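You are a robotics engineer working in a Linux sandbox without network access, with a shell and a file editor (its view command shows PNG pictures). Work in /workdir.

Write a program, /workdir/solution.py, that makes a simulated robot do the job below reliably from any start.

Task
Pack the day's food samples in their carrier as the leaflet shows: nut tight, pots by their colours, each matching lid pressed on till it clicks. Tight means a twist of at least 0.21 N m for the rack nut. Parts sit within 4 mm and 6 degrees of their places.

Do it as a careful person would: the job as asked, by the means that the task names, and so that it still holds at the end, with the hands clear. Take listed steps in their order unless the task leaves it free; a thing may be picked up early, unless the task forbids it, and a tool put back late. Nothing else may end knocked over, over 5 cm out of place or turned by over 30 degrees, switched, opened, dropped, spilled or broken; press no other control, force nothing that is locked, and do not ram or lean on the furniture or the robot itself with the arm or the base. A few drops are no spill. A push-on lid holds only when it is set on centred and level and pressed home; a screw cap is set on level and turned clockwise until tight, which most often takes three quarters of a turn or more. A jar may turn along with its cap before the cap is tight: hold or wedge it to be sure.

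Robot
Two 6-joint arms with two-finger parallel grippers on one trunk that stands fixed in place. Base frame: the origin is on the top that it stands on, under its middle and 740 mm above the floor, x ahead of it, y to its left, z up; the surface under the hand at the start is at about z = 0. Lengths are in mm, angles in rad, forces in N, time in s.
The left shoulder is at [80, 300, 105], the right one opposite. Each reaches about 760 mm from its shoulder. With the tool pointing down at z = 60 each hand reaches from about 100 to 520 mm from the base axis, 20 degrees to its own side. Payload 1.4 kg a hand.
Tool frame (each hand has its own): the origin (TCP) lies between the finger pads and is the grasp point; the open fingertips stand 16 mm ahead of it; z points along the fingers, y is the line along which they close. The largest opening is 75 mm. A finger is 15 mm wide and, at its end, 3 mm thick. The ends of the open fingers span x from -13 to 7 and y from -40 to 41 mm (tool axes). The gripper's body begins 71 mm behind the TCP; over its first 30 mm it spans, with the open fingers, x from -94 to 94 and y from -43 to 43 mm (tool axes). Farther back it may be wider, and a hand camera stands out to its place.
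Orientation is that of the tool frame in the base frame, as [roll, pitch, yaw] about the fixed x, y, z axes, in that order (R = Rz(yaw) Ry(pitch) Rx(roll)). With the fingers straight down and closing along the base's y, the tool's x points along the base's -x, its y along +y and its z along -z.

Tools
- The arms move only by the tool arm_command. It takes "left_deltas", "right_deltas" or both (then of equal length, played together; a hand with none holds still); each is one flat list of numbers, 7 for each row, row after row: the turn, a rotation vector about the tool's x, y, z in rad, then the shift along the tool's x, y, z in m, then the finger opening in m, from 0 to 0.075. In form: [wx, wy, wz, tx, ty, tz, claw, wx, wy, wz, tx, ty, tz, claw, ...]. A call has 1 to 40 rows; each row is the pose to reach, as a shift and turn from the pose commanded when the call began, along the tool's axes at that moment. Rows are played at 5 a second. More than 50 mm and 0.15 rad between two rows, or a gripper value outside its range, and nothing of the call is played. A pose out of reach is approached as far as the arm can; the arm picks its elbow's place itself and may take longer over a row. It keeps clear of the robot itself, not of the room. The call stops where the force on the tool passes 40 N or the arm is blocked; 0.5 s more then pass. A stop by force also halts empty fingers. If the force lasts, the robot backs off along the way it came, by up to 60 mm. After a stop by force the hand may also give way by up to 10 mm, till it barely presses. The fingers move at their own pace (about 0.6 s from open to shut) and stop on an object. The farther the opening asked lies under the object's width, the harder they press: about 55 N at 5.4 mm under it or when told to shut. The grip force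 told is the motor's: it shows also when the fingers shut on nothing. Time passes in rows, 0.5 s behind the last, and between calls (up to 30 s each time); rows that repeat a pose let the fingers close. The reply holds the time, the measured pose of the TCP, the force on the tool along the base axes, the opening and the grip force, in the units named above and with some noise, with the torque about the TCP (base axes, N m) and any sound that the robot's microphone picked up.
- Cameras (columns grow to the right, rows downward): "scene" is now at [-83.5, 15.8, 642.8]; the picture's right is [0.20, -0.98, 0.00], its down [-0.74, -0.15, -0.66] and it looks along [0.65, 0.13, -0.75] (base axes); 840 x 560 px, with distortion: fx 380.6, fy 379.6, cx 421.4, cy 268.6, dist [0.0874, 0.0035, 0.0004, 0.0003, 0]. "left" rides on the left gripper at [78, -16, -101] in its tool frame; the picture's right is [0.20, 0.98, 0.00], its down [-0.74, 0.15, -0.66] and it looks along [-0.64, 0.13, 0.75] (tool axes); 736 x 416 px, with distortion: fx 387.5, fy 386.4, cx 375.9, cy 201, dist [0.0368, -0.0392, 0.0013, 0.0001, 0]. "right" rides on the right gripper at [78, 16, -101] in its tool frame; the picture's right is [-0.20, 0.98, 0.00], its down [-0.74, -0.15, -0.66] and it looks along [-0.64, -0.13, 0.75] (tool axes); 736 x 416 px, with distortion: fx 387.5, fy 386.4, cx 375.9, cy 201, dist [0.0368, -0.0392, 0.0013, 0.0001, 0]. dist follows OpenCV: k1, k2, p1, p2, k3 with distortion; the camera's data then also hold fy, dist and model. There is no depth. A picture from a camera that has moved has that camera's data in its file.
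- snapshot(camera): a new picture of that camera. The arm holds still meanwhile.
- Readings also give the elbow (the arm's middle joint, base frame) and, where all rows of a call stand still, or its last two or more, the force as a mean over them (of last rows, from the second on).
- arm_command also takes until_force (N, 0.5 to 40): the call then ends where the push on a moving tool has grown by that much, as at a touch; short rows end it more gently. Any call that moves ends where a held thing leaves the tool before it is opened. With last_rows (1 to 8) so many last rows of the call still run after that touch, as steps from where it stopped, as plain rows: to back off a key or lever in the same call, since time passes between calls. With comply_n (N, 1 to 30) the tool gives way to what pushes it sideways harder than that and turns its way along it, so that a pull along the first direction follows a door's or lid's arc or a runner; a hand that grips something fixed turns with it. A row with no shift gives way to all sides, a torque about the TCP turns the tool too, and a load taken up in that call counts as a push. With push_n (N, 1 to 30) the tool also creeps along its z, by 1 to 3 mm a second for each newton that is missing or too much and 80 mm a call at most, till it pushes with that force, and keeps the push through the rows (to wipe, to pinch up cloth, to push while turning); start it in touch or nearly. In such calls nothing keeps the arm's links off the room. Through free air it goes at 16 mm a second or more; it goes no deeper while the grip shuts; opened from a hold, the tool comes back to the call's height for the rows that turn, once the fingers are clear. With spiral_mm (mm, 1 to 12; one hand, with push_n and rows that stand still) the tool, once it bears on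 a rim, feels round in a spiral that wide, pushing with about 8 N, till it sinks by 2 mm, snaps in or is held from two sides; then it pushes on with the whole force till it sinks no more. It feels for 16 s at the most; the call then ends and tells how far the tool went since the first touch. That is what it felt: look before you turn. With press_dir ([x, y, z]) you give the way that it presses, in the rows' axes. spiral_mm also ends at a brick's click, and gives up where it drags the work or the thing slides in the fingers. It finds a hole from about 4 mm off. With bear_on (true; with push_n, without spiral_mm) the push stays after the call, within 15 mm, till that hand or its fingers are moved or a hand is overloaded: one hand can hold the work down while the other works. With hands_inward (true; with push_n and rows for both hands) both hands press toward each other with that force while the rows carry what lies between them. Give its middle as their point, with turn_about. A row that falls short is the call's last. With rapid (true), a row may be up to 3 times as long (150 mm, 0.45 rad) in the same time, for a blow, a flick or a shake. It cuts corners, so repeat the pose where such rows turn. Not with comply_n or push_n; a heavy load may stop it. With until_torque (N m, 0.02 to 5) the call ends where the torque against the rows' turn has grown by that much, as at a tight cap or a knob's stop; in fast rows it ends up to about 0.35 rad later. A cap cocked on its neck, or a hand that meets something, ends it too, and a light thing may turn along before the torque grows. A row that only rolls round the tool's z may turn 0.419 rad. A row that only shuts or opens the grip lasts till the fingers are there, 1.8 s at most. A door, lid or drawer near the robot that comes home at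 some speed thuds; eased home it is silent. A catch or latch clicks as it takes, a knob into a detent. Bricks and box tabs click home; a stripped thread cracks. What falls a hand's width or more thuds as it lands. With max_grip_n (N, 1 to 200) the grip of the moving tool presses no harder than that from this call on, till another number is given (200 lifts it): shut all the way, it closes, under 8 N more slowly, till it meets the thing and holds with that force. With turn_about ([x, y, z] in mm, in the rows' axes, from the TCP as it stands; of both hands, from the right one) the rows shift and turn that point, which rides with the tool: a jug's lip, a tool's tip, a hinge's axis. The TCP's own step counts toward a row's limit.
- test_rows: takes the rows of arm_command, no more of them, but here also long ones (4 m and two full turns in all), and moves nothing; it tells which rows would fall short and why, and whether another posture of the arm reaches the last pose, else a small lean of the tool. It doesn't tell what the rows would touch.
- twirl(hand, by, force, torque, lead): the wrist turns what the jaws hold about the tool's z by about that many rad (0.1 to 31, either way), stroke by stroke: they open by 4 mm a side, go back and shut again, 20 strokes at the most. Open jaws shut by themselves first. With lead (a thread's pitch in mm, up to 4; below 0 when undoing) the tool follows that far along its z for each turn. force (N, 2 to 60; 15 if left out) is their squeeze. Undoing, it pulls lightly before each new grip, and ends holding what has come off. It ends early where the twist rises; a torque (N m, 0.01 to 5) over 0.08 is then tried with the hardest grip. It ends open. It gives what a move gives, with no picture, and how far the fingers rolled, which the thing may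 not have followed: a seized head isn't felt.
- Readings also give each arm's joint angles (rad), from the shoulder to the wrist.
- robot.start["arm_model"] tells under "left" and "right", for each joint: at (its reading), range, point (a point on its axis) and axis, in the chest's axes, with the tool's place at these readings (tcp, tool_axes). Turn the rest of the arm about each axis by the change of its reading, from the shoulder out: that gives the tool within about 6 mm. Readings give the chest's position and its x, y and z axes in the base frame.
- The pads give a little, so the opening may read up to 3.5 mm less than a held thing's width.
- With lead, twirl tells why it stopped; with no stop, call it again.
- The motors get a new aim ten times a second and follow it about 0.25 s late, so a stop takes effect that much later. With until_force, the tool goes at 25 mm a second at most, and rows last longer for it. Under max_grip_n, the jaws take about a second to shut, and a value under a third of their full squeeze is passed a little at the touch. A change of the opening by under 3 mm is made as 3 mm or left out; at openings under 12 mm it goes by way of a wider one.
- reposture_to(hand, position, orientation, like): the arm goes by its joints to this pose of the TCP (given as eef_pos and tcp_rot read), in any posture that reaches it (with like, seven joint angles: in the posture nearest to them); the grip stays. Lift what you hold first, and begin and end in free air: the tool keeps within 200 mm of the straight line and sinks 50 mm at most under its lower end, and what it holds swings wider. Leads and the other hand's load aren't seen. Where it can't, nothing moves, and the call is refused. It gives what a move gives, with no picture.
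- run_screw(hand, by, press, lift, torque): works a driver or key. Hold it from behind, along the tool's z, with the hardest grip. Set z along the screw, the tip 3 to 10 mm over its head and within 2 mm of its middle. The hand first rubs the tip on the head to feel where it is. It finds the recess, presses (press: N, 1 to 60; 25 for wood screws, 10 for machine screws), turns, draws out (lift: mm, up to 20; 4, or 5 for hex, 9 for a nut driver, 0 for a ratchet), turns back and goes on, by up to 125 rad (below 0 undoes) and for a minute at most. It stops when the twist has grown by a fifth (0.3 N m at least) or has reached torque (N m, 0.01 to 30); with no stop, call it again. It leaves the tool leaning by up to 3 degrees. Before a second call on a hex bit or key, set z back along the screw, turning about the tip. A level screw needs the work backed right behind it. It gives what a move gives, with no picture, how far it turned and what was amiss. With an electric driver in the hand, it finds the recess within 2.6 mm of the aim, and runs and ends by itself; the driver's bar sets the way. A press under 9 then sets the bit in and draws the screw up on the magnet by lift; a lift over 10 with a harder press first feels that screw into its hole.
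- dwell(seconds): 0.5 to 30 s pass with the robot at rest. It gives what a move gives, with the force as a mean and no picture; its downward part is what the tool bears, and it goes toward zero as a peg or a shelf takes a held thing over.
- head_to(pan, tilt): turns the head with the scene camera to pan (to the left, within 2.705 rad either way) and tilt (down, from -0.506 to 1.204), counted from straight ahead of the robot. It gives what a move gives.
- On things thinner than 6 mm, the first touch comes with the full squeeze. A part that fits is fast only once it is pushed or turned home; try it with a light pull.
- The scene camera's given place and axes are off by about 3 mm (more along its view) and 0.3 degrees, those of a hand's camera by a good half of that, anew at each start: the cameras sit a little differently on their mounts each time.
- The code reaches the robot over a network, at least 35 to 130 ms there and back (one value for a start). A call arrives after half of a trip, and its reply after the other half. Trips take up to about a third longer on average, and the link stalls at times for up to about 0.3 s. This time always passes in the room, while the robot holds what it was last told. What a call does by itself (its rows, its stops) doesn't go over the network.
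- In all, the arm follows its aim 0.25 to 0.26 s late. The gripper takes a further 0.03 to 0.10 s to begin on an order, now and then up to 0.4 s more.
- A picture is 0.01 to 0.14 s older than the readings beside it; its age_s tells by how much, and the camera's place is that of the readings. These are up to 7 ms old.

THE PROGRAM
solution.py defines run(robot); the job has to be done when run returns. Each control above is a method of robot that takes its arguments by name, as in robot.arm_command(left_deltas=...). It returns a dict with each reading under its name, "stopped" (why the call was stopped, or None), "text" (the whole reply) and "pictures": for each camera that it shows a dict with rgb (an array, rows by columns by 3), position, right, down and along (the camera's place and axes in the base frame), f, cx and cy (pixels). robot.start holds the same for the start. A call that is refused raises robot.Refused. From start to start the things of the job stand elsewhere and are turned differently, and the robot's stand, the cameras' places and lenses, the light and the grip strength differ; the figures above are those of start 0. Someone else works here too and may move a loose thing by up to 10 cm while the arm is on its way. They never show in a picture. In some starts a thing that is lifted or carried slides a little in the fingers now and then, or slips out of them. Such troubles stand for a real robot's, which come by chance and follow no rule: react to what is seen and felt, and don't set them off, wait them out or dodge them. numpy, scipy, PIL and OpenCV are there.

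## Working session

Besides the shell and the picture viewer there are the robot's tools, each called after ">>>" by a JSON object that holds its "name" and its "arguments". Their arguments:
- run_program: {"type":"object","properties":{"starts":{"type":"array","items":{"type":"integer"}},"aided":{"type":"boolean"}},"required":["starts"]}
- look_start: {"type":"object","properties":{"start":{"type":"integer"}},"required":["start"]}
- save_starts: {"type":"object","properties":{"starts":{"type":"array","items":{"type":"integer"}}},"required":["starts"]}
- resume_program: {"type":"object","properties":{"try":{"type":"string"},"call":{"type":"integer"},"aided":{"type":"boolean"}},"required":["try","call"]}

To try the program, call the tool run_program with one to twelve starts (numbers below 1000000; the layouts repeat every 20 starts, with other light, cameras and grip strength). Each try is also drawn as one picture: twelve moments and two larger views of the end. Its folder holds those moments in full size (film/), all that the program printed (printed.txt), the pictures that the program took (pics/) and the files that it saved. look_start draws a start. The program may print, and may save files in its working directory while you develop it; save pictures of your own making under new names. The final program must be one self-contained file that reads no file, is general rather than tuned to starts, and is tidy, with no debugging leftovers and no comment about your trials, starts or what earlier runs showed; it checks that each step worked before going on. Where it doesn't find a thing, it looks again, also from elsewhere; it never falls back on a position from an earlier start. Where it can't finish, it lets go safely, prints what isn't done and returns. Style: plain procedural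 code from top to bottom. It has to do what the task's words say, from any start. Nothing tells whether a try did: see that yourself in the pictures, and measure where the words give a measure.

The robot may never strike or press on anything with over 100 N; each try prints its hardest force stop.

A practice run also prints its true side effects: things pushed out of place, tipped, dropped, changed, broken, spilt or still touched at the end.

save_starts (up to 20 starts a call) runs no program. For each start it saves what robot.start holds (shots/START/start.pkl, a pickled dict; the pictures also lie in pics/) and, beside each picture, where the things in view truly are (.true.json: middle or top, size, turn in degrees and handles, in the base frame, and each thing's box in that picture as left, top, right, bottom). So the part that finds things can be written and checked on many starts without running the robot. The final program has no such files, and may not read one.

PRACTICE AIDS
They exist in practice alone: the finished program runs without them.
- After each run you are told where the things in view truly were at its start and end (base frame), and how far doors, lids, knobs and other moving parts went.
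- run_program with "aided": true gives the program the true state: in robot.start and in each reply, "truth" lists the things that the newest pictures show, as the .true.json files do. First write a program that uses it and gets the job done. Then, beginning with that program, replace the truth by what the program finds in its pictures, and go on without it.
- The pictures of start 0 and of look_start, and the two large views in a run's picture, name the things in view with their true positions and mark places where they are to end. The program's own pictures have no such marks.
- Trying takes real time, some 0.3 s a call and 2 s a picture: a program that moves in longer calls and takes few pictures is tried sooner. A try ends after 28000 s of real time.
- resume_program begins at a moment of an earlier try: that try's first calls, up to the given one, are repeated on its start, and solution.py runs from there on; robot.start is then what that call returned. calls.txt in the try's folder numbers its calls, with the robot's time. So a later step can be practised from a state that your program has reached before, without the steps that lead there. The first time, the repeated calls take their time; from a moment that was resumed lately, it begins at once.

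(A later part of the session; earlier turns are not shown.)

```bash
cd /workdir; tail -30 runs/030_start45/dev.txt; wc -l src/*.py
```

```text
the nut has moved
  look 212 scene: carrier 0.76/0.4 0.0,0.0 | rack 0.90/0.9 0.0,0.0 | rlid 1.00/1.0 0.0,0.0 | blid 0.98/1.0 0.0,0.0 | glid 1.00/0.8 0.0,0.0 | ylid 0.92/0.8 0.0,0.0 | rpot 0.89/1.0 0.0,0.0 | bpot 0.64/1.0 0.0,0.0 | gpot 0.53/1.0 0.0,0.0 | ypot 0.85/1.0 0.0,0.0 | nut 0.75/1.0 0.0,0.0 | ptray 0.91/0.9 0.0,0.0
== checkpoint 212 plan t=596 cpu 112
PLAN nut left open 42 lean 35 shift -6 z19 pick r601 h  16 put r341 h   6 cost 5.7 tip 0 top 141 
  look 214 left: !!nut 0.30/1.0 0.0,0.0
  look search left nut False ['0.44/1.0', '0.44/0.7', '0.38/1.0']
  look 215 scene: carrier 0.92/0.4 0.0,0.0 | rack 0.92/0.9 0.0,0.0 | rlid 1.00/1.0 0.0,0.0 | blid 1.00/1.0 0.0,0.0 | glid 1.00/0.8 0.0,0.0 | ylid 0.92/0.8 0.0,0.0 | rpot 0.90/1.0 0.0,0.0 | bpot 0.64/1.0 0.0,0.0 | gpot 0.53/1.0 0.0,0.0 | ypot 0.86/1.0 0.0,0.0 | nut 0.66/1.0 10.8,3.0 | ptray 0.89/0.9 0.0,0.0
  look search scene nut True ['0.61/1.0', '0.57/1.0', '0.56/1.0']
NOTICED ['nut']
the nut has moved
  look 217 scene: carrier 0.91/0.4 0.0,0.0 | rack 0.90/0.9 0.0,0.0 | rlid 1.00/1.0 0.0,0.0 | blid 1.00/1.0 0.0,0.0 | glid 1.00/0.8 0.0,0.0 | ylid 0.92/0.8 0.0,0.0 | rpot 0.90/1.0 0.0,0.0 | bpot 0.64/1.0 0.0,0.0 | gpot 0.53/1.0 0.0,0.0 | ypot 0.86/1.0 0.0,0.0 | nut 0.67/1.0 0.0,0.0 | ptray 0.91/0.9 0.0,0.0
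== checkpoint 217 plan t=607 cpu 115
PLAN nut right open 42 lean 35 shift -6 z19 pick r590 h -13 put r364 h  27 cost 5.2 tip 0 top 141 
  look 222 right: !!nut 0.41/1.0 0.0,0.0
  look search right nut False ['0.45/0.5', '0.41/1.0', '0.39/1.0']
  look 223 scene: carrier 0.92/0.4 0.0,0.0 | rack 0.95/0.9 0.0,0.0 | rlid 1.00/1.0 0.0,0.0 | blid 1.00/1.0 0.0,0.0 | bpot 0.61/0.9 0.0,0.0 | gpot 0.71/0.6 0.0,0.0 | nut 0.55/1.0 17.1,1.2 | ptray 0.84/0.5 0.0,0.0
  look search scene nut True ['0.94/0.3', '0.64/1.0', '0.61/0.7']
NOTICED ['nut']
the nut has moved
  look 225 scene: carrier 0.89/0.4 0.0,0.0 | rack 0.95/0.9 0.0,0.0 | rlid 0.98/1.0 0.0,0.0 | blid 1.00/1.0 0.0,0.0 | ylid 0.79/0.3 0.0,0.0 | bpot 0.60/1.0 0.0,0.0 | gpot 0.61/0.8 0.0,0.0 | nut 0.66/1.0 0.0,0.0 | ptray 0.87/0.6 0.0,0.0
== checkpoint 225 plan t=644 cpu 118
PLAN nut right open 42 lean 15 shift -3 z19 pick r489 h  -3 put r367 h  42 cost 2.2 tip 0 top 142 
  look 227 right: !!nut 0.16/1.0 0.0,0.0
  look search right nut False ['0.38/0.6', '0.27/1.0', '0.27/0.9']
  look 228 scene: carrier 0.92/0.4 0.0,0.0 | rack 0.93/0.9 0.0,0.0 | rlid 0.98/1.0 0.0,0.0 | blid 1.00/1.0 0.0,0.0 | ylid 0.80/0.2 0.0,0.0 | bpot 0.60/0.9 0.0,0.0 | gpot 0.63/0.6 0.0,0.0 | !!nut 0.47/0.9 0.0,0.0 | ptray 0.87/0.5 0.0,0.0
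  look search scene nut True ['0.69/1.0', '0.57/1.0', '0.55/1.0']
NOTICED ['nut']
the nut has moved
Not done: the nut, the pots, the lids
END calls 231 t 667.3 cpu 120
   85 src/a_head.py
  220 src/b_shapes.py
  210 src/c_filter.py
  325 src/d_vision.py
  175 src/e_move.py
  218 src/f_plan.py
  147 src/g_find.py
  380 src/h_job.py
 1760 total
```

```bash
cd /workdir; cat src/a_head.py src/b_shapes.py src/c_filter.py
```

```text
"""Pack the day's food samples in their carrier.

The leaflet's order is followed: two cold packs, the rack, its nut, four pots, four lids.

The arms' readings are some millimetres and degrees off, so a Kalman filter holds the pose of every
thing and camera together with the errors of both arms.  Each picture corrects it, by matching the
known outlines of the things to the edges in the picture.  Every grasp and every setting down is
aimed from a fresh picture and checked in another.

Lengths are in mm, angles in rad.  Poses are 4x4 matrices; a thing's frame is at the middle of its foot.
"""
import itertools
from types import SimpleNamespace as Record

import cv2
import numpy as np
from scipy.linalg import block_diag
from scipy.spatial import ConvexHull
from scipy.spatial.transform import Rotation

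DEG = np.pi / 180
UP = np.array([0.0, 0.0, 1.0])
inv = np.linalg.inv
norm = np.linalg.norm

# All that is known of the robot and the room; set_up() fills it.
world = Record()


class Setback(Exception):
    """A step didn't work; the text tells how."""


# ------------------------------------------------------------------------------------------ poses

def pose(shift=(0, 0, 0), turn=(0, 0, 0)):
    """The pose, or poses, with this shift and rotation vector."""
    shift, turn = np.broadcast_arrays(np.asarray(shift, float), np.asarray(turn, float))
    T = np.zeros(shift.shape[:-1] + (4, 4))
    T[..., :3, :3] = Rotation.from_rotvec(np.array(turn).reshape(-1, 3)).as_matrix().reshape(turn.shape + (3,))
    T[..., :3, 3] = shift
    T[..., 3, 3] = 1
    return T


def pose_of(position, rotation):
    return pose(position, Rotation.from_matrix(rotation).as_rotvec())


def nudge(twist):
    return pose(twist[..., :3], twist[..., 3:])


def twist_of(T):
    return np.concatenate([T[..., :3, 3], Rotation.from_matrix(T[..., :3, :3]).as_rotvec()], -1)


def apply(T, points):
    """Points moved by one pose or by each of several."""
    return np.asarray(points, float) @ np.swapaxes(T[..., :3, :3], -1, -2) + T[..., None, :3, 3]


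def adjoint(T):
    """Carries a twist given in the frame T over to the frame that T is given in."""
    R = T[:3, :3]
    return np.block([[R, np.cross(T[:3, 3], R.T).T], [np.zeros((3, 3)), R]])


def unit(v):
    v = np.asarray(v, float)
    return v / np.maximum(norm(v, axis=-1, keepdims=True), 1e-9)


def yaw_of(T):
    return np.arctan2(T[1, 0], T[0, 0])


def tilt_of(T):
    return np.arccos(np.clip(T[2, 2], -1, 1))


def wrap(angle, period=2 * np.pi):
    return (angle + period / 2) % period - period / 2


# ----------------------------------------------------------------------------------------- shapes

# The corner of the carrier (signs of x and y) that bears each colour's label.
CORNERS = {'red': (-1, 1), 'blue': (1, 1), 'green': (-1, -1), 'yellow': (1, -1)}
HOLE_X, HOLE_Y = 46.1, 40.1
PIN_X, PIN_TOP, STUD_TOP = 89.2, 63.7, 105.0
FLOOR_TOP, PACK_TOP, WALL_TOP, TUBE_TOP, THREAD_START = 10.0, 32.0, 50.0, 91.0, 98.5
POCKET_Y, PACK_END, LID_REST = 40.0, 76.0, 60.0
HALF_WIDTH = {'tray': 110.0, 'carrier': 95.0, 'pack': 25.0, 'rack': 67.5, 'nut': 14.0, 'pot': 22.8, 'lid': 25.05}
REST_HEIGHT = {'tray': 0.0, 'carrier': 0.0, 'pack': 4.0, 'rack': 12.0, 'nut': 4.0, 'pot': 4.0, 'lid': 4.0}
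# The turn after which a thing looks the same again; round things have none.
SYMMETRY = {'tray': np.pi, 'carrier': 2 * np.pi, 'pack': np.pi, 'rack': np.pi}

# How the colour steps across an outline, from outside to inside; 'any' takes every step.
STEPS = {'any': (0, 0, 0), 'light': (1, 1, 1), 'dark': (-1, -1, -1), 'ice': (-.8, .1, .7),
         'red': (1, -.5, -.5), 'green': (-.5, 1, -.5), 'blue': (-.7, -.1, .8), 'yellow': (.5, .5, -1)}
STEP_NAMES = list(STEPS)
STEP_WEIGHTS = unit(list(STEPS.values()))
HUES = {'red': 4 * DEG, 'yellow': 49 * DEG, 'green': 128 * DEG, 'blue': -138 * DEG, 'ice': -159 * DEG,
        'food': 52 * DEG}


def outline_points(points, along, outward, step):
    """Rows of an outline: the point, the way along the outline, the way out of it, the colour step."""
    points, along, outward = np.broadcast_arrays(points, unit(along), np.asarray(outward, float))
    return np.c_[points, along, outward, np.full(len(points), STEP_NAMES.index(step))]


def line(a, b, outward, step, count):
    way = np.subtract(b, a)
    return outline_points(a + way * (np.arange(count)[:, None] + .5) / count, way, outward, step)


def rectangle(xs, ys, z, step, count_x, count_y):
    (x0, x1), (y0, y1) = sorted(xs), sorted(ys)
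    return np.vstack([line((x0, y0, z), (x1, y0, z), (0, -1, 0), step, count_x),
                      line((x0, y1, z), (x1, y1, z), (0, 1, 0), step, count_x),
                      line((x0, y0, z), (x0, y1, z), (-1, 0, 0), step, count_y),
                      line((x1, y0, z), (x1, y1, z), (1, 0, 0), step, count_y)])


def circle(centre, radius, step, count, near=None, far=None, outward=None):
    """A level circle: all of it, or only the half near to a point, or the half far from it."""
    angle = np.arange(count) * 2 * np.pi / count
    spoke = np.c_[np.cos(angle), np.sin(angle), np.zeros(count)]
    rows = outline_points(centre + radius * spoke, np.cross(UP, spoke), spoke if outward is None else outward, step)
    for eye, side in ((near, 1), (far, -1)):
        if eye is not None:
            rows = rows[side * np.sum(unit(eye[:2] - rows[:, :2]) * spoke[:, :2], 1) > .15]
    return rows


def flanks(x, radius, z0, z1, step, count, eye):
    """The two straight sides of an upright cylinder, as seen from eye."""
    middle = np.arctan2(eye[1], eye[0] - x)
    half = np.arccos(min(1, radius / max(np.hypot(eye[1], eye[0] - x), 1)))
    spokes = [np.array([np.cos(a), np.sin(a), 0]) for a in (middle - half, middle + half)]
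    return np.vstack([line((x, 0, z0) + radius * s, (x, 0, z1) + radius * s, s, step, count) for s in spokes])


def carrier_outline(eye):
    parts = [rectangle((a * 80.3, a * 98.2), (b * 52.3, b * 94.2), 50.3, colour, 4, 9)
             for colour, (a, b) in CORNERS.items()]
    for a in (-1, 1):
        parts += [line((a * 100, -50, 50.3), (a * 100, 50, 50.3), (a, 0, 0), 'any', 8),
                  line((a * 77.5, -50, 50.3), (a * 77.5, 50, 50.3), (-a, 0, 0), 'any', 8),
                  line((-75, a * 95, 25), (75, a * 95, 25), (0, a, 0), 'any', 10),
                  line((-75, a * 86, 25), (75, a * 86, 25), (0, -a, 0), 'any', 10),
                  line((a * 58.3, -11, 21), (a * 58.3, 11, 21), (-a, 0, 0), 'any', 3),
                  flanks(a * PIN_X, 4, 52, 62, 'any', 3, eye),
                  circle((a * PIN_X, 0, 50.3), 4, 'any', 8, near=eye),
                  circle((a * PIN_X, 0, PIN_TOP), 3, 'any', 8, far=eye)]
    return parts + [flanks(0, 4, 20, 102, 'any', 12, eye), circle((0, 0, STUD_TOP), 3, 'any', 10, far=eye),
                    circle((0, 0, FLOOR_TOP), 4, 'any', 10, near=eye)]


def pack_outline(eye):
    parts = [rectangle((x - 4, x + 4), (-18, 18), 22, 'light', 1, 7) for x in (-60.2, 0, 60.2)]
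    rounding = 5.3
    for side, half, length, count in (((0, 1, 0), 25, 70, 18), ((0, -1, 0), 25, 70, 18),
                                      ((1, 0, 0), 76, 19, 6), ((-1, 0, 0), 76, 19, 6)):
        along = np.cross(UP, side)
        axis = np.multiply(side, half - rounding) + UP * (22 - rounding if eye @ side < half else rounding)
        outward = unit(np.cross(along, eye - axis))
        outward *= np.sign(outward @ side)
        middle = axis + rounding * outward
        parts.append(line(middle - length * along, middle + length * along, outward, 'ice', count))
    return parts


def finger_outline(width):
    parts = []
    for side in (-1, 1):
        for a, b, outward, count in (((6, 3.36, 12), (6, 6.89, -8), (0, 1, 0), 10),
                                     ((6, 10.29, -18), (6, 20.34, -42), (0, 1, 0), 10),
                                     ((-17.75, .05, 2), (-52.33, 2.4, -36), (-1, -1, 0), 16),
                                     ((5, .9, 16.87), (5, 1.7, 16.87), (0, 0, 1), 2)):
            ends = (np.array([a, b]) + (0, width / 2, 0)) * (1, side, 1)
            parts.append(line(*ends, np.multiply(outward, (1, side, 1)), 'dark', count))
    return parts


def band_shows(eye):
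    """Whether the coloured band round a pot can be made out; from straight above it can't."""
    return norm(eye[:2]) - 23 > .15 * (eye[2] - 46)


def outline(thing, eye):
    """The edges that a thing shows to an eye at this place of the thing's own frame."""
    colour, close = thing.colour, norm(eye) < 400
    if thing.kind == 'carrier':
        parts = carrier_outline(eye)
    elif thing.kind == 'fingers':
        parts = finger_outline(thing.parent.width)
    elif thing.kind == 'pack':
        parts = pack_outline(eye)
    elif thing.kind == 'tray':
        parts = [line((a * 110, -130, z), (a * 110, 130, z), (a, 0, 0), 'dark', 24)
                 for a in (-1, 1) for z in [2 if a * eye[0] > 110 else 9]]
        parts += [line((-95, a * 145, z), (95, a * 145, z), (0, a, 0), 'dark', 18)
                  for a in (-1, 1) for z in [2 if a * eye[1] > 145 else 9]]
    elif thing.kind == 'rack':
        parts = [circle((a * HOLE_X, b * HOLE_Y, 4.4), 23.5, 'any', 24) for a, b in CORNERS.values()]
        parts += [circle((a * PIN_X, 0, 4.4), 4.7, 'any', 8) for a in (-1, 1)]
        parts += [rectangle((-100, 100), (-67.5, 67.5), 4.4, 'any', 20, 14), circle((0, 0, 41), 10.9, 'any', 16),
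                  circle((0, 0, 41), 4.6, 'dark', 10), circle((0, 0, 4.4), 10.9, 'dark', 16, near=eye),
                  flanks(0, 10.9, 6, 38, 'dark', 5, eye)]
    elif thing.kind == 'pot':
        parts = [circle((0, 0, 62.2), 21, 'any' if close else 'yellow', 36, far=eye)]
        if band_shows(eye):
            parts += [flanks(0, 22.8, 39, 53, colour, 3, eye),
                      circle((0, 0, 38.3), 22.8, colour, 36, near=eye, outward=-UP),
                      circle((0, 0, 56), 22.8, colour if close else 'any', 36, near=eye, outward=UP)]
        if close:
            parts += [circle((0, 0, 66), 22.5, 'any', 28, far=eye),
                      circle((0, 0, 0), 20.2, 'any', 28, near=eye, outward=-UP)]
        else:
            parts += [circle((0, 0, 64), 21, 'yellow', 36, near=eye)]
    elif thing.kind == 'lid':
        parts = [circle((0, 0, 12), 25.05, colour, 48, far=eye), circle((0, 0, 12), 25.05, 'any', 36, near=eye),
                 circle((0, 0, 0), 25.05, colour if close else 'any', 48, near=eye, outward=-UP),
                 flanks(0, 25.05, 2, 10, colour, 2, eye)]
    else:
        parts = [circle((0, 0, 14), 14, 'any', 36), circle((0, 0, 14), 4.1, 'dark', 12),
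                 circle((0, 0, 0), 14, 'dark', 36, near=eye, outward=-UP)]
    rows = np.vstack(parts)
    rows[:, 3:6] *= np.sign(np.sum(np.cross(rows[:, 3:6], rows[:, 6:9]) * (eye - rows[:, :3]), 1))[:, None]
    return rows


def patches(thing, eye):
    """Points of a thing whose hue is known, and those hues."""
    if thing.kind == 'carrier':
        spots = [((a * x, b * y, 50.3), colour) for colour, (a, b) in CORNERS.items()
                 for x, y in ((89, 58), (85, 73), (93, 73), (89, 88))]
    elif thing.kind == 'pack':
        spots = [((x, y, 22), 'ice') for x in (-69, -45, -15, 15, 45, 69) for y in (-14, 14)]
    elif thing.kind == 'lid':
        spots = [((*spot[:2], 12), thing.colour) for spot in circle((0, 0, 0), 18, 'any', 12)]
    elif thing.kind == 'pot':
        spots = [(spot[:3], 'food') for spot in circle((0, 0, 62.2), 12, 'any', 6)]
        if band_shows(eye):
            spots += [(spot[:3], thing.colour) for spot in circle((0, 0, 46), 22.8, 'any', 20, near=eye)]
    else:
        spots = []
    return np.array([spot for spot, _ in spots]).reshape(-1, 3), np.array([HUES[hue] for _, hue in spots])


def solid(points):
    """The convex hull of these points."""
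    hull = ConvexHull(np.array(list(points), float))
    return Record(planes=np.unique(hull.equations.round(6), axis=0), corners=hull.points,
                  faces=hull.points[hull.simplices])


def skin(solids):
    """Points all over the surface of solids, some 6 mm apart."""
    points = []
    for face in np.vstack([part.faces for part in solids]):
        n = int(norm(face - np.roll(face, 1, 0), axis=1).max() / 5) + 1
        points.append(np.array([(i, j, n - i - j) for i in range(n + 1) for j in range(n + 1 - i)]) / n @ face)
    points = np.vstack(points)
    return np.vstack([points[np.unique(points // 6, axis=0, return_index=True)[1]]] + [part.corners for part in solids])


def block(xs, ys, zs):
    return solid(itertools.product(xs, ys, zs))


def drum(radius, z0, z1, x=0):
    return solid(np.vstack([circle((x, 0, z), radius * 1.02, 'any', 12)[:, :3] for z in (z0, z1)]))


SOLIDS = {
    'tray': [block((a * 106, a * 110), (-145, 145), (0, 10)) for a in (-1, 1)]
            + [block((-110, 110), (a * 141, a * 145), (0, 10)) for a in (-1, 1)],
    'carrier': [block((a * 77.5, a * 100), (-95, 95), (0, WALL_TOP)) for a in (-1, 1)]
               + [block((-78, 78), (a * 86, a * 95), (0, 25)) for a in (-1, 1)]
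               + [drum(4, WALL_TOP, PIN_TOP, a * PIN_X) for a in (-1, 1)]
               + [drum(4, 0, STUD_TOP), block((-100, 100), (-95, 95), (0, FLOOR_TOP))],
    'pack': [solid(point for x, y, z in ((76, 25, (4, 18)), (72, 21, (0, 22)))
                   for point in itertools.product((-x, x), (-y, y), z))],
    'rack': [block((-100, 100), (-67.5, 67.5), (0, 4.4)), drum(10.9, 0, 41)],
    'nut': [drum(14, 0, 14)],
    'pot': [drum(21, 0, 62.2)],
    'lid': [drum(25.05, 0, 12)],
}

# Cuts through a finger, from its tip up: tool z, the span in x, the span in y outward from the pad.
FINGER_CUTS = ((16.5, (-5.4, 5.4), (0, 2.6)), (-12, (-31, 6), (0, 7.8)), (-52, (-67, 6.5), (0, 24.5)),
               (-64, (-78, 7), (0, 24.5)))
FINGER_SOLIDS = [solid((x, y, z) for z, xs, ys in pair for x in xs for y in ys)
                 for pair in zip(FINGER_CUTS, FINGER_CUTS[1:])]
# The gripper's rail, its motor and the camera on its stalk: spans in the tool's x, y and z.
HAND_BLOCKS = (((-94, 8), (-62, 62), (-100, -64)), ((-80, -8), (-36, 36), (-200, -100)),
               ((8, 60), (-24, 24), (-135, -95)), ((60, 96), (-36, 36), (-135, -84)))
HAND_SOLIDS = [block(*spans) for spans in HAND_BLOCKS]
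FINGER_SKIN, HAND_SKIN = skin(FINGER_SOLIDS), skin(HAND_SOLIDS)


# ------------------------------------------------------------------------------------- kinematics

JOINT_AXES = np.array([(0, 0, 1), (0, 1, 0), (0, 1, 0), (0, 1, 0), (1, 0, 0), (0, 0, 1)], float)
# How far each joint trails its command through friction.
LAGS = np.array([6.5, 17, 14, 12, 13, 13]) * 1e-3
# How hard each joint pulls toward its command, in N m a rad.
STIFFNESS = np.array([80, 80, 80, 10, 10, 10])
LINK_MASSES = np.array([0, .7, 1.2, .9, .4, .8, .3])


def chain(arm, q):
    """The poses of the six joints and of the tool, in the frame of the arm's foot, for one set of angles or many."""
    turns = np.insert(JOINT_AXES * np.asarray(q)[..., None], 6, 0, axis=-2)
    return np.array(list(itertools.accumulate(np.moveaxis(pose(arm.links, turns), -3, 0), np.matmul)))


def joints_for(arm, T):
    """The joint angles that put the tool at T (in the frame of the arm's foot); NaN if out of reach."""
    upper, fore, wrist = arm.links[2:5, 2]
    R = T[..., :3, :3]
    x, y, z = np.moveaxis(T[..., :3, 3] - R @ arm.links[6], -1, 0)
    swing = np.arctan2(y, x)
    cos, sin = np.cos(swing)[..., None], np.sin(swing)[..., None]
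    ahead, across = cos * R[..., 0, :] + sin * R[..., 1, :], cos * R[..., 1, :] - sin * R[..., 0, :]
    pitch = np.arctan2(ahead[..., 2], R[..., 2, 2]) % (2 * np.pi)
    out = np.hypot(x, y) - arm.links[1, 0] - wrist * np.sin(pitch)
    high = z - arm.links[1, 2] - wrist * np.cos(pitch)
    bend = (out ** 2 + high ** 2 - upper ** 2 - fore ** 2) / (2 * upper * fore)
    elbow = np.arccos(np.where(np.abs(bend) < 1, bend, np.nan))
    shoulder = np.arctan2(out, high) - np.arctan2(fore * np.sin(elbow), upper + fore * np.cos(elbow))
    return np.stack([swing, shoulder, elbow, pitch - shoulder - elbow, -np.arcsin(across[..., 2]),
                     np.arctan2(across[..., 0], across[..., 1])], -1)


def joint_twists(links):
    """How each joint moves what it carries, as twists in the frame that the links are given in."""
    axes = np.einsum('jab,jb->ja', links[:6, :3, :3], JOINT_AXES)
    return np.vstack([np.cross(links[:6, :3, 3], axes).T, axes.T])


def weight_torques(arm, q, masses):
    """The torques (N m) on the joints from masses (kg) at the joints and at the tool."""
    links = chain(arm, q)
    places, axes = links[:, :3, 3], joint_twists(links)[3:].T
    moments = np.cross(places[None] - places[:6, None], -9.8e-3 * UP) * masses[:, None]
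    return np.einsum('jmk,jk,jm->j', moments, axes, np.triu(np.ones((6, 7))))


def error_terms(arm, q, play):
    """How the true joint angles differ from those read: by an offset, play in the gears, bending and drift."""
    return np.hstack([np.eye(6), np.diag(play), np.diag(weight_torques(arm, q, LINK_MASSES)), np.eye(6)])


# ----------------------------------------------------------------------------------------- filter

DRIFT = 1.2e-3


def add_unknowns(sigmas):
    first = len(world.cov)
    world.cov = block_diag(world.cov, np.diag(np.square(sigmas)))
    return slice(first, len(world.cov))


def spread(mm, degrees):
    """Standard deviations of a twist; each part is one number, or three for x, y and z."""
    return np.r_[np.broadcast_to(mm, 3), np.broadcast_to(degrees, 3) * DEG]


def add_frame(kind, parent, T, sigmas, **more):
    """A frame whose pose on its parent is unknown by a twist of the given spread."""
    frame = Record(kind=kind, parent=parent, T=T, columns=add_unknowns(sigmas), **more)
    world.frames.append(frame)
    return frame


def locate(frame):
    """A frame's pose in the room, and the twist by which each unknown moves it."""
    if frame is None:
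        return np.eye(4), np.zeros((6, len(world.cov)))
    T, slopes = locate(frame.parent)
    if frame.kind == 'hand':
        terms = error_terms(frame, frame.q, frame.play)
        links = T @ chain(frame, frame.q + terms @ frame.errors)
        slopes[:, frame.columns] += joint_twists(links) @ terms
        return links[6], slopes
    T = T @ frame.T
    slopes[:, frame.columns] += adjoint(T)
    return T, slopes


def where(frame):
    return locate(frame)[0]


def relate(frame, viewer):
    """A frame's pose in another, and the twist in its own axes by which each unknown moves it there."""
    (T, slopes), (V, viewer_slopes) = locate(frame), locate(viewer)
    return inv(V) @ T, adjoint(inv(T)) @ (slopes - viewer_slopes)


def correct(frame, viewer, T, information, pull=np.zeros(6)):
    """Take in a measured pose T of a frame in another, with the information and the rest of pull about T."""
    taken = np.zeros(len(world.cov))
    for _ in range(3):
        now, H = relate(frame, viewer)
        gain = world.cov @ H.T @ inv(np.eye(6) + information @ H @ world.cov @ H.T)
        total = gain @ (pull + information @ (H @ taken - twist_of(inv(T) @ now)))
        for other in world.frames:
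            other.T = other.T @ nudge((total - taken)[other.columns])
        for arm in world.arms:
            arm.errors += (total - taken)[arm.columns]
        taken = total
    cov = world.cov - gain @ information @ H @ world.cov
    world.cov = (cov + cov.T) / 2


def assume(frame, parent, T, sigmas):
    """Take in that a frame is at T on another, within the given spread."""
    correct(frame, parent, T, np.diag(1 / np.square(sigmas)))


def loosen(frame, sigmas):
    """Allow that a frame has moved by about this much."""
    world.cov[frame.columns, frame.columns] += np.diag(np.square(sigmas))


def attach(thing, parent):
    """From now on the thing moves with this parent: a hand, another thing, or None for the room."""
    thing.T, H = relate(thing, parent)
    change = np.eye(len(world.cov))
    change[thing.columns] = H
    world.cov = change @ world.cov @ change.T
    thing.parent = parent


def stands_on(frame, other):
    """Whether a frame is the other one or moves with it."""
    return frame is other or frame is not None and stands_on(frame.parent, other)


def note_joints(arm, q):
    """Take in new joint readings; the farther the arm has gone, the more of its drift is new."""
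    kept = np.exp(-norm(q - arm.q) / .6 - np.abs(q - arm.q) / .3)
    drift = slice(arm.columns.stop - 6, arm.columns.stop)
    arm.errors[-6:] *= kept
    world.cov[drift] *= kept[:, None]
    world.cov[:, drift] *= kept
    world.cov[drift, drift] += np.diag(DRIFT ** 2 * (1 - kept ** 2))
    arm.q = q


def read_pose(reply, name):
    return pose(reply[name + '_eef_pos'], Rotation.from_euler('xyz', reply[name + '_tcp_rot']).as_rotvec())


def camera_pose(picture):
    return pose_of(picture['position'], np.transpose([picture['right'], picture['down'], picture['along']]))


def add_arm(start, name):
    """An arm's record: its build from the robot's own model, its unknown errors and its camera."""
    model = {key: np.array(value, float) for key, value in start['arm_model'][name].items()}
    used = np.ptp(model['range'], axis=1) > 0
    points, axes = model['point'][used] + start['chest position'], model['axis'][used]
    tool = pose_of(model['tcp'] + start['chest position'], model['tool_axes'].T)
    wrist = points[5] + axes[5] * ((points[4] - points[5]) @ axes[5])
    foot = pose(points[0] * (1, 1, 0))
    links = np.array([(0, 0, 0), (norm((points[1] - points[0])[:2]), 0, points[1, 2]),
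                      UP * norm(points[2] - points[1]), UP * norm(points[3] - points[2]),
                      UP * norm(wrist - points[3]), (0, 0, 0), -apply(inv(tool), [wrist])[0]])
    arm = Record(kind='hand', name=name, foot=foot, links=links, errors=np.zeros(24), play=np.zeros(6),
                 parent=add_frame('foot', None, foot, spread((5, 5, 3), (.8, .8, 2))), held=None,
                 width=start[name + '_width'], opening=75.0, side=np.sign(foot[1, 3]))
    arm.columns = add_unknowns(np.r_[np.full(6, 3 * DEG), np.full(6, 1.5e-3), np.full(6, 1.5e-3), np.full(6, DRIFT)])
    arm.errors[6:12] = -1.5e-3
    home = joints_for(arm, inv(foot) @ tool)
    signs = np.sign(np.sum(joint_twists(chain(arm, home))[3:].T * axes, 1))
    arm.limits = np.sort(home[:, None] + signs[:, None] * (model['range'][used] - model['at'][used, None]), 1)
    arm.q = joints_for(arm, inv(foot) @ read_pose(start, name))
    arm.command = arm.q.copy()
    arm.mount = inv(read_pose(start, name)) @ camera_pose(start['pictures'][name])
    arm.camera = add_frame('camera', arm, arm.mount, spread((1.5, 1.5, 2), .2), name=name)
    arm.fingers = add_frame('fingers', arm, np.eye(4), np.zeros(6), name='fingers', colour=None)
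    arm.trim, arm.tracked = np.array([0, -6e-3, -2e-3, 0, 0, 0]), False
    arm.solids = [drum(46, -20, length + 30) for length in links[2:5, 2]]
    return arm


def add_thing(kind, name, colour=None):
    thing = add_frame(kind, None, np.eye(4), np.zeros(6), name=name, colour=colour, found=False, not_at=[],
                      clicked=False, tight=False, twists=[])
    world.things.append(thing)
    return thing


def set_up(robot):
    vars(world).clear()
    vars(world).update(robot=robot, cov=np.zeros((0, 0)), frames=[], things=[], vacated=[], failures=[], snaps=0,
                       random=np.random.default_rng(0))
    world.left, world.right = world.arms = [add_arm(robot.start, name) for name in ('left', 'right')]
    world.head = add_frame('head', None, camera_pose(robot.start['pictures']['scene']), np.zeros(6))
    world.scene = add_frame('camera', world.head, np.eye(4), spread((2.5, 2.5, 4), .3), name='scene')
    world.carrier, world.rack = add_thing('carrier', 'carrier'), add_thing('rack', 'rack')
    world.packs = [add_thing('pack', f'cold pack {number}') for number in (1, 2)]
    world.lids = {colour: add_thing('lid', f'{colour} lid', colour) for colour in CORNERS}
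    world.pots = {colour: add_thing('pot', f'{colour} pot', colour) for colour in CORNERS}
    world.nut, world.tray = add_thing('nut', 'nut'), add_thing('tray', 'pot tray')
```

```bash
cd /workdir; cat src/d_vision.py
```

```text
# ----------------------------------------------------------------------------------------- seeing

# How much of its outline and hues a thing has to show to count as found at a new place.
CLEAR_MERIT = {'tray': .85, 'carrier': .6, 'pack': .6, 'rack': .6, 'nut': .6, 'pot': .52, 'lid': .72}


def bodies(skip=()):
    """All that is known to take up room, as pairs of a pose and the solids in its frame."""
    return [(where(thing), SOLIDS[thing.kind]) for thing in world.things
            if thing.found and not any(thing is other for other in skip)]


def arm_bodies(arm):
    links = where(arm.parent) @ chain(arm, arm.q + error_terms(arm, arm.q, arm.play) @ arm.errors)
    fingers = [links[6] @ np.diag([1, side, 1, 1]) @ pose((0, arm.width / 2, 0)) for side in (-1, 1)]
    return ([(T, FINGER_SOLIDS) for T in fingers] + [(links[6], HAND_SOLIDS)]
            + [(T, [part]) for T, part in zip(links[1:4], arm.solids)])


def hidden(points, eye, blockers, margin):
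    """Which points lie behind one of the bodies, as seen from eye."""
    behind = np.zeros(len(points), bool)
    for T, solids in blockers:
        local = np.c_[np.vstack([points, eye]), np.ones(len(points) + 1)] @ inv(T).T
        for part in solids:
            outside = local @ part.planes.T - margin
            here, there = outside[:-1], outside[-1]
            if there.max() > 0:
                fall = here - there
                crossing = here / np.where(np.abs(fall) < 1e-9, 1e-9, fall)
                enters = np.where(fall >= 0, crossing, 0).max(1)
                behind |= np.maximum(enters, 0) < np.where(fall < 0, crossing, 1).min(1)
    return behind


def develop(camera, picture):
    """A picture made ready for matching."""
    image = cv2.GaussianBlur(np.float32(picture['rgb']), (0, 0), .7)
    soft = cv2.GaussianBlur(image, (0, 0), 1)
    chroma = soft @ np.exp(2j * np.pi * np.arange(3) / 3) / (soft.mean(2) + 8)
    slopes = np.stack([cv2.Sobel(image, -1, *order, scale=1 / 8) for order in ((1, 0), (0, 1))], -1)
    return Record(camera=camera, lens=picture, image=image, chroma=chroma, slopes=slopes, maps={},
                  arms=[body for arm in world.arms for body in arm_bodies(arm)])


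def project(view, points):
    """Pixels of points given in the camera's frame; those behind the camera land far outside."""
    lens = view.lens
    depth = np.maximum(points[..., 2], 1)
    x, y = points[..., 0] / depth, points[..., 1] / depth
    k1, k2, p1, p2, k3 = lens.get('dist', np.zeros(5))
    r = np.minimum(x * x + y * y, 2.5)
    gain = 1 + r * (k1 + r * (k2 + r * k3))
    return np.stack([lens['cx'] + lens['f'] * (x * gain + 2 * p1 * x * y + p2 * (r + 2 * x * x)),
                     lens['cy'] + lens.get('fy', lens['f']) * (y * gain + p1 * (r + 2 * y * y) + 2 * p2 * x * y)], -1)


def project_edges(view, T, edges):
    """Pixels and outward normals of an outline, for one pose in the camera's frame or for many."""
    pixels = project(view, apply(T, edges[:, :3]))
    along = unit(project(view, apply(T, edges[:, :3] + .3 * edges[:, 3:6])) - pixels)
    return pixels, np.stack([along[..., 1], -along[..., 0]], -1)


def pixel_slopes(view, T, points):
    """How the pixels of points move with a twist of their frame."""
    small = np.diag(spread(.1, .05))
    moved = project(view, apply(T @ nudge(small), points)) - project(view, apply(T, points))
    return np.moveaxis(moved, 0, -1) / np.diag(small)


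def look_up(picture, pixels):
    column = np.clip(pixels[..., 0] + .5, 0, picture.shape[1] - 1).astype(int)
    return picture[np.clip(pixels[..., 1] + .5, 0, picture.shape[0] - 1).astype(int), column]


def in_sight(view, thing, T, points):
    """Which points of a thing at T in the camera's frame show in the picture."""
    eye = where(view.camera)
    local = apply(T, points)
    pixels = project(view, local)
    seen = (local[:, 2] > 20) & np.all((pixels > 4) & (pixels < np.subtract(view.image.shape[1::-1], 5)), 1)
    if thing.kind in SOLIDS:
        for blockers, margin in ((view.arms, 1.5), (bodies([thing]), 1), ([(eye @ T, SOLIDS[thing.kind])], -1.2)):
            seen[seen] = ~hidden(apply(eye, local[seen]), eye[:3, 3], blockers, margin)
    return seen


def visible_outline(view, thing, T):
    """The edges of a thing that should show, and their share of all that face the camera."""
    edges = outline(thing, inv(T)[:3, 3])
    seen = in_sight(view, thing, T, edges[:, :3])
    return edges[seen], seen.mean()


def edge_map(view, step, blur):
    """Strength and direction of one kind of colour step in each pixel, as complex numbers, spread out."""
    if (step, blur) not in view.maps:
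        if (step, 0) not in view.maps:
            slope = view.slopes[..., 0] + 1j * view.slopes[..., 1]
            if STEP_NAMES[step] == 'any':
                sharp = (slope ** 2).sum(2) / ((np.abs(slope) ** 2).sum(2) + 50)
            else:
                slope = -slope @ STEP_WEIGHTS[step]
                sharp = slope / np.sqrt(np.abs(slope) ** 2 + 25)
            sharp[[0, -1]] = sharp[:, [0, -1]] = 0
            view.maps[step, 0] = np.float32(np.dstack([sharp.real, sharp.imag]))
        view.maps[step, blur] = cv2.GaussianBlur(view.maps[step, 0], (0, 0), blur).view(np.complex64)[..., 0]
    return view.maps[step, blur]


def edge_scores(view, poses, edges, blur):
    """How well an outline lies on the picture's edges at each of many poses, to within about blur pixels."""
    pixels, normals = project_edges(view, poses, edges)
    facing = normals[..., 0] - 1j * normals[..., 1]
    blur = 2 ** (round(2 * np.log2(np.clip(blur, .7, 16))) / 2)
    total = np.zeros(len(poses))
    for step in np.unique(edges[:, 9]).astype(int):
        some = edges[:, 9] == step
        power = 2 if STEP_NAMES[step] == 'any' else 1
        total += (look_up(edge_map(view, step, blur), pixels[:, some]) * facing[:, some] ** power).real.sum(1)
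    return total / len(edges)


def hue_matches(view, T, points, hues):
    chroma = look_up(view.chroma, project(view, apply(T, points)))
    return (np.abs(chroma) > .13) & (np.abs(wrap(np.angle(chroma) - hues)) < np.where(hues == HUES['food'], .65, .4))


def nearest_edges(view, pixels, normals, steps, reach):
    """For each pixel, how far along its normal the best edge within reach lies, and whether there is one."""
    offsets = np.arange(-reach - 1, reach + 1.1, .5)
    along = normals[:, None, ::-1] * (1, -1)
    line_pixels = pixels[:, None] + offsets[:, None] * normals[:, None]
    profile = np.mean([cv2.remap(view.image, np.float32(line_pixels + side * along), None, cv2.INTER_LINEAR,
                                 borderMode=cv2.BORDER_REPLICATE) for side in (-1, 0, 1)], 0)
    change = profile[:, :-2] - profile[:, 2:]
    weights = STEP_WEIGHTS[steps.astype(int)]
    strength = np.where(weights.any(1)[:, None], np.einsum('nsk,nk->ns', change, weights), norm(change, axis=2))
    before, here, after, offsets = strength[:, :-2], strength[:, 1:-1], strength[:, 2:], offsets[2:-2]
    merit = np.sqrt(np.maximum(here, 0)) * np.exp(-(offsets / reach) ** 2)
    merit *= (here >= before) & (here > after) & (here > 4)
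    best = np.arange(len(pixels)), merit.argmax(1)
    shift = .25 * (before - after)[best] / np.minimum((before - 2 * here + after)[best], -1e-6)
    return offsets[best[1]] + np.clip(shift, -.5, .5), merit[best] > 0


def rough_scores(view, poses, edges, spots, blur):
    """How well a thing's outline and hues agree with the picture at each of many poses."""
    scores = blur * edge_scores(view, poses, edges[::len(edges) // 90 + 1], blur)
    return scores + .5 * hue_matches(view, poses, *spots).mean(1) if len(spots[1]) else scores


def pixel_scatter(view, T, points, cov):
    slopes = pixel_slopes(view, T, points)
    return np.sqrt(np.einsum('nak,kl,nal->', slopes, cov, slopes) / len(points) / 2)


def visible_patches(view, thing, T):
    points, hues = patches(thing, inv(T)[:3, 3])
    seen = in_sight(view, thing, T, points)
    return points[seen], hues[seen]


def rough_twist(view, thing, T, edges, cov):
    """The twist within cov that lays an outline best on the picture, by ever narrower random draws."""
    scatter = pixel_scatter(view, T, edges[:, :3], cov)
    values, vectors = np.linalg.eigh(cov)
    root = vectors * np.sqrt(np.maximum(values, 0))
    best, size, spots = np.zeros((1, 6)), 1.2, visible_patches(view, thing, T)
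    while size * scatter > 1.5:
        count = int(np.clip(8 * (size * scatter) ** 2, 300, 6000))
        draws = np.vstack([best, best[np.arange(count) % len(best)] + size * world.random.normal(size=(count, 6))])
        scores = rough_scores(view, T @ nudge(draws @ root.T), edges, spots, np.clip(size * scatter / 5, 1, 8))
        best = draws[np.argsort(-scores * np.exp(-np.sum(draws ** 2, 1) / 120))[:10]]
        size *= .4
    return root @ best[0]


def match(view, thing, T, cov):
    """Fit a thing's outline to a picture, near the pose T in the camera's frame; None if too little shows."""
    edges, share = visible_outline(view, thing, T)
    if len(edges) < 14:
        return None
    twist = rough_twist(view, thing, T, edges, cov)
    for turn, reach in enumerate((4, 3, 3, 2, 2, 2)):
        at = T @ nudge(twist)
        if turn % 3 == 0:
            edges, share = visible_outline(view, thing, at)
        if len(edges) < 14:
            return None
        pixels, normals = project_edges(view, at, edges)
        misses, exists = nearest_edges(view, pixels, normals, edges[:, 9], reach)
        slopes = np.einsum('na,nak->nk', normals, pixel_slopes(view, at, edges[:, :3]))
        weights = exists / (1 + (misses / (.3 * reach)) ** 2) ** (1 if reach > 2 else 2)
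        weights *= 4 * min(1, 16 / max(weights.sum(), 1))
        information, pull = (slopes.T * weights) @ slopes, (slopes.T * weights) @ misses
        twist = np.linalg.solve(np.eye(6) + cov @ information, cov @ (pull + information @ twist))
    points, hues = visible_patches(view, thing, at)
    right = hue_matches(view, at, points, hues)
    coloured = min([right[hues == hue].mean() for hue in set(hues) if np.sum(hues == hue) > 2] + [.5])
    merit = np.mean(exists & (np.abs(misses) < .9)) * (.5 + coloured)
    return Record(T=at, twist=twist, information=information, pull=pull, share=share, merit=merit)


def likely_poses(view, thing, middle, radius):
    """The few upright poses in the room, within radius of a point, where a picture most suggests a thing."""
    eye = where(view.camera)
    pitch = 7 if thing.kind in SYMMETRY else 3
    places = np.mgrid[90:600:pitch, -500:500:pitch, 0:1].reshape(3, -1).T + UP * REST_HEIGHT[thing.kind]
    places = places[norm(places[:, :2] - middle[:2], axis=1) < radius]
    pixels = project(view, apply(inv(eye), places))
    places = places[np.all((pixels > 0) & (pixels < view.image.shape[1::-1]), 1)]
    if not len(places):
        return []
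    sight = eye[:3, 3] - places
    if thing.kind in SYMMETRY:
        yaws = np.arange(0, SYMMETRY[thing.kind], (2 if thing.kind == 'tray' else 6) * DEG)[:, None]
        local_eye = np.array([1, 1, 5e3])
    else:
        yaws = [np.arctan2(sight[:, 1], sight[:, 0])]
        local_eye = np.array([np.median(norm(sight[:, :2], axis=1)), 0, sight[0, 2]])
    edges, spots = outline(thing, local_eye), patches(thing, local_eye)
    blur = max(1, .45 * pitch * view.lens['f'] / np.median(norm(sight, axis=1)))
    poses, scores = [], []
    for yaw in yaws:
        some = pose(places, yaw[:, None] * UP)
        if len(spots[1]):
            some = some[hue_matches(view, inv(eye) @ some, *spots).mean(1) > .3]
        poses.append(some)
        scores.append(rough_scores(view, inv(eye) @ some, edges, spots, blur))
    poses = np.concatenate(poses)[np.argsort(-np.concatenate(scores))[:4000]]
    for other in world.things:
        beside = other.kind == thing.kind or other.parent is None and 'tray' not in (thing.kind, other.kind)
        if other.found and other is not thing and beside:
            apart = norm(poses[:, :2, 3] - where(other)[:2, 3], axis=1)
            poses = poses[apart > .75 * (HALF_WIDTH[thing.kind] + HALF_WIDTH[other.kind])]
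    for place in thing.not_at:
        poses = poses[norm(poses[:, :2, 3] - place, axis=1) > 12]
    best = []
    while len(poses) and len(best) < 6:
        best.append(poses[0])
        poses = poses[norm(poses[:, :2, 3] - poses[0, :2, 3], axis=1) > 14]
    return best


def search(view, thing, middle=(0, 0), radius=1e3, lift=2.5):
    """Look for a thing whose place isn't known, within about lift of its usual height; take it in if it shows clearly."""
    attach(thing, None)
    sigmas, last, fits = spread((3, 3, 1 + lift), (1, 1, 3)), thing.T, []
    for T in likely_poses(view, thing, middle, radius):
        thing.T = T  # what stands on it goes along, and hides the right parts of it
        fits.append(match(view, thing, inv(where(view.camera)) @ T, np.diag(sigmas ** 2)))
    thing.T = last
    fits = [fit for fit in fits if fit and fit.share > .45 and fit.merit > CLEAR_MERIT[thing.kind]
            and (thing.kind != 'pot' or band_shows(inv(fit.T)[:3, 3]))]
    if fits:
        fit = max(fits, key=lambda fit: fit.merit * fit.share ** .3)
        seen_at = where(view.camera) @ fit.T
        thing.found = True
        thing.T = pose((*seen_at[:2, 3], REST_HEIGHT[thing.kind]), UP * yaw_of(seen_at))
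        world.cov[thing.columns] = world.cov[:, thing.columns] = 0
        loosen(thing, spread((20, 20, lift), (.6 * lift, .6 * lift, 10)))
        correct(thing, view.camera, fit.T, fit.information, fit.pull)
    return bool(fits)


def agrees(thing, fit):
    return fit is not None and fit.share > .2 and fit.merit > (.5 if thing.kind in ('pot', 'nut') else .6)


def leeway(thing):
    """The covariance of how far a thing may have got unseen: little in the carrier; in a hand it may also swing."""
    if stands_on(thing.parent, world.carrier):
        return np.diag(spread(1.5, 1.5) ** 2)
    swing = adjoint(inv(thing.T))[:, 4] * 8 * DEG * (thing.parent is not None)
    return np.diag(spread((5, 5, 3), (3, 3, 4)) ** 2) + np.outer(swing, swing)


def follow(view, thing):
    """Correct the filter from how a thing shows near its known place: True, False if it isn't there, None if hidden."""
    T, H = relate(thing, view.camera)
    cov = H @ world.cov @ H.T
    edges, share = visible_outline(view, thing, T)
    if share < .25 or len(edges) < 14:
        return None
    if thing.kind not in ('carrier', 'fingers') and pixel_scatter(view, T, edges[:, :3], cov) > 20:
        return None
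    fit = match(view, thing, T, cov + np.diag(spread(.4, .2) ** 2))
    if (not agrees(thing, fit) or fit.merit < .75) and thing.kind != 'fingers':
        wider = match(view, thing, T, cov + leeway(thing))
        if agrees(thing, wider) and (fit is None or wider.merit > fit.merit + .08):
            fit = wider
    if not agrees(thing, fit):
        return False
    if view.camera is world.scene and norm(fit.twist[:3]) < 6:
        return True  # the head's pictures repeat their errors, so they count only where something has changed
    surprise = fit.twist @ np.linalg.solve(np.eye(6) + fit.information @ cov, fit.information @ fit.twist)
    if surprise > 30 and thing.kind != 'fingers':
        world.cov[thing.columns, thing.columns] += np.outer(fit.twist, fit.twist) + np.diag(spread(.3, .1) ** 2)
    correct(thing, view.camera, fit.T, fit.information, fit.pull)
    return True


def take_picture(camera):
    return develop(camera, world.robot.snapshot(camera=camera.name)['pictures'][camera.name])


def take_in(view):
    """Correct the filter from all known things in a picture; view.shows tells which were there."""
    hand = view.camera.parent
    if hand.kind == 'hand' and hand.held is None and hand.width > 70:
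        follow(view, hand.fingers)
    view.shows = {}
    for thing in world.things:
        if thing.found:
            view.shows[thing.name] = follow(view, thing)
            view.arms = [body for arm in world.arms for body in arm_bodies(arm)]
    return view


def look(camera):
    return take_in(take_picture(camera))
```

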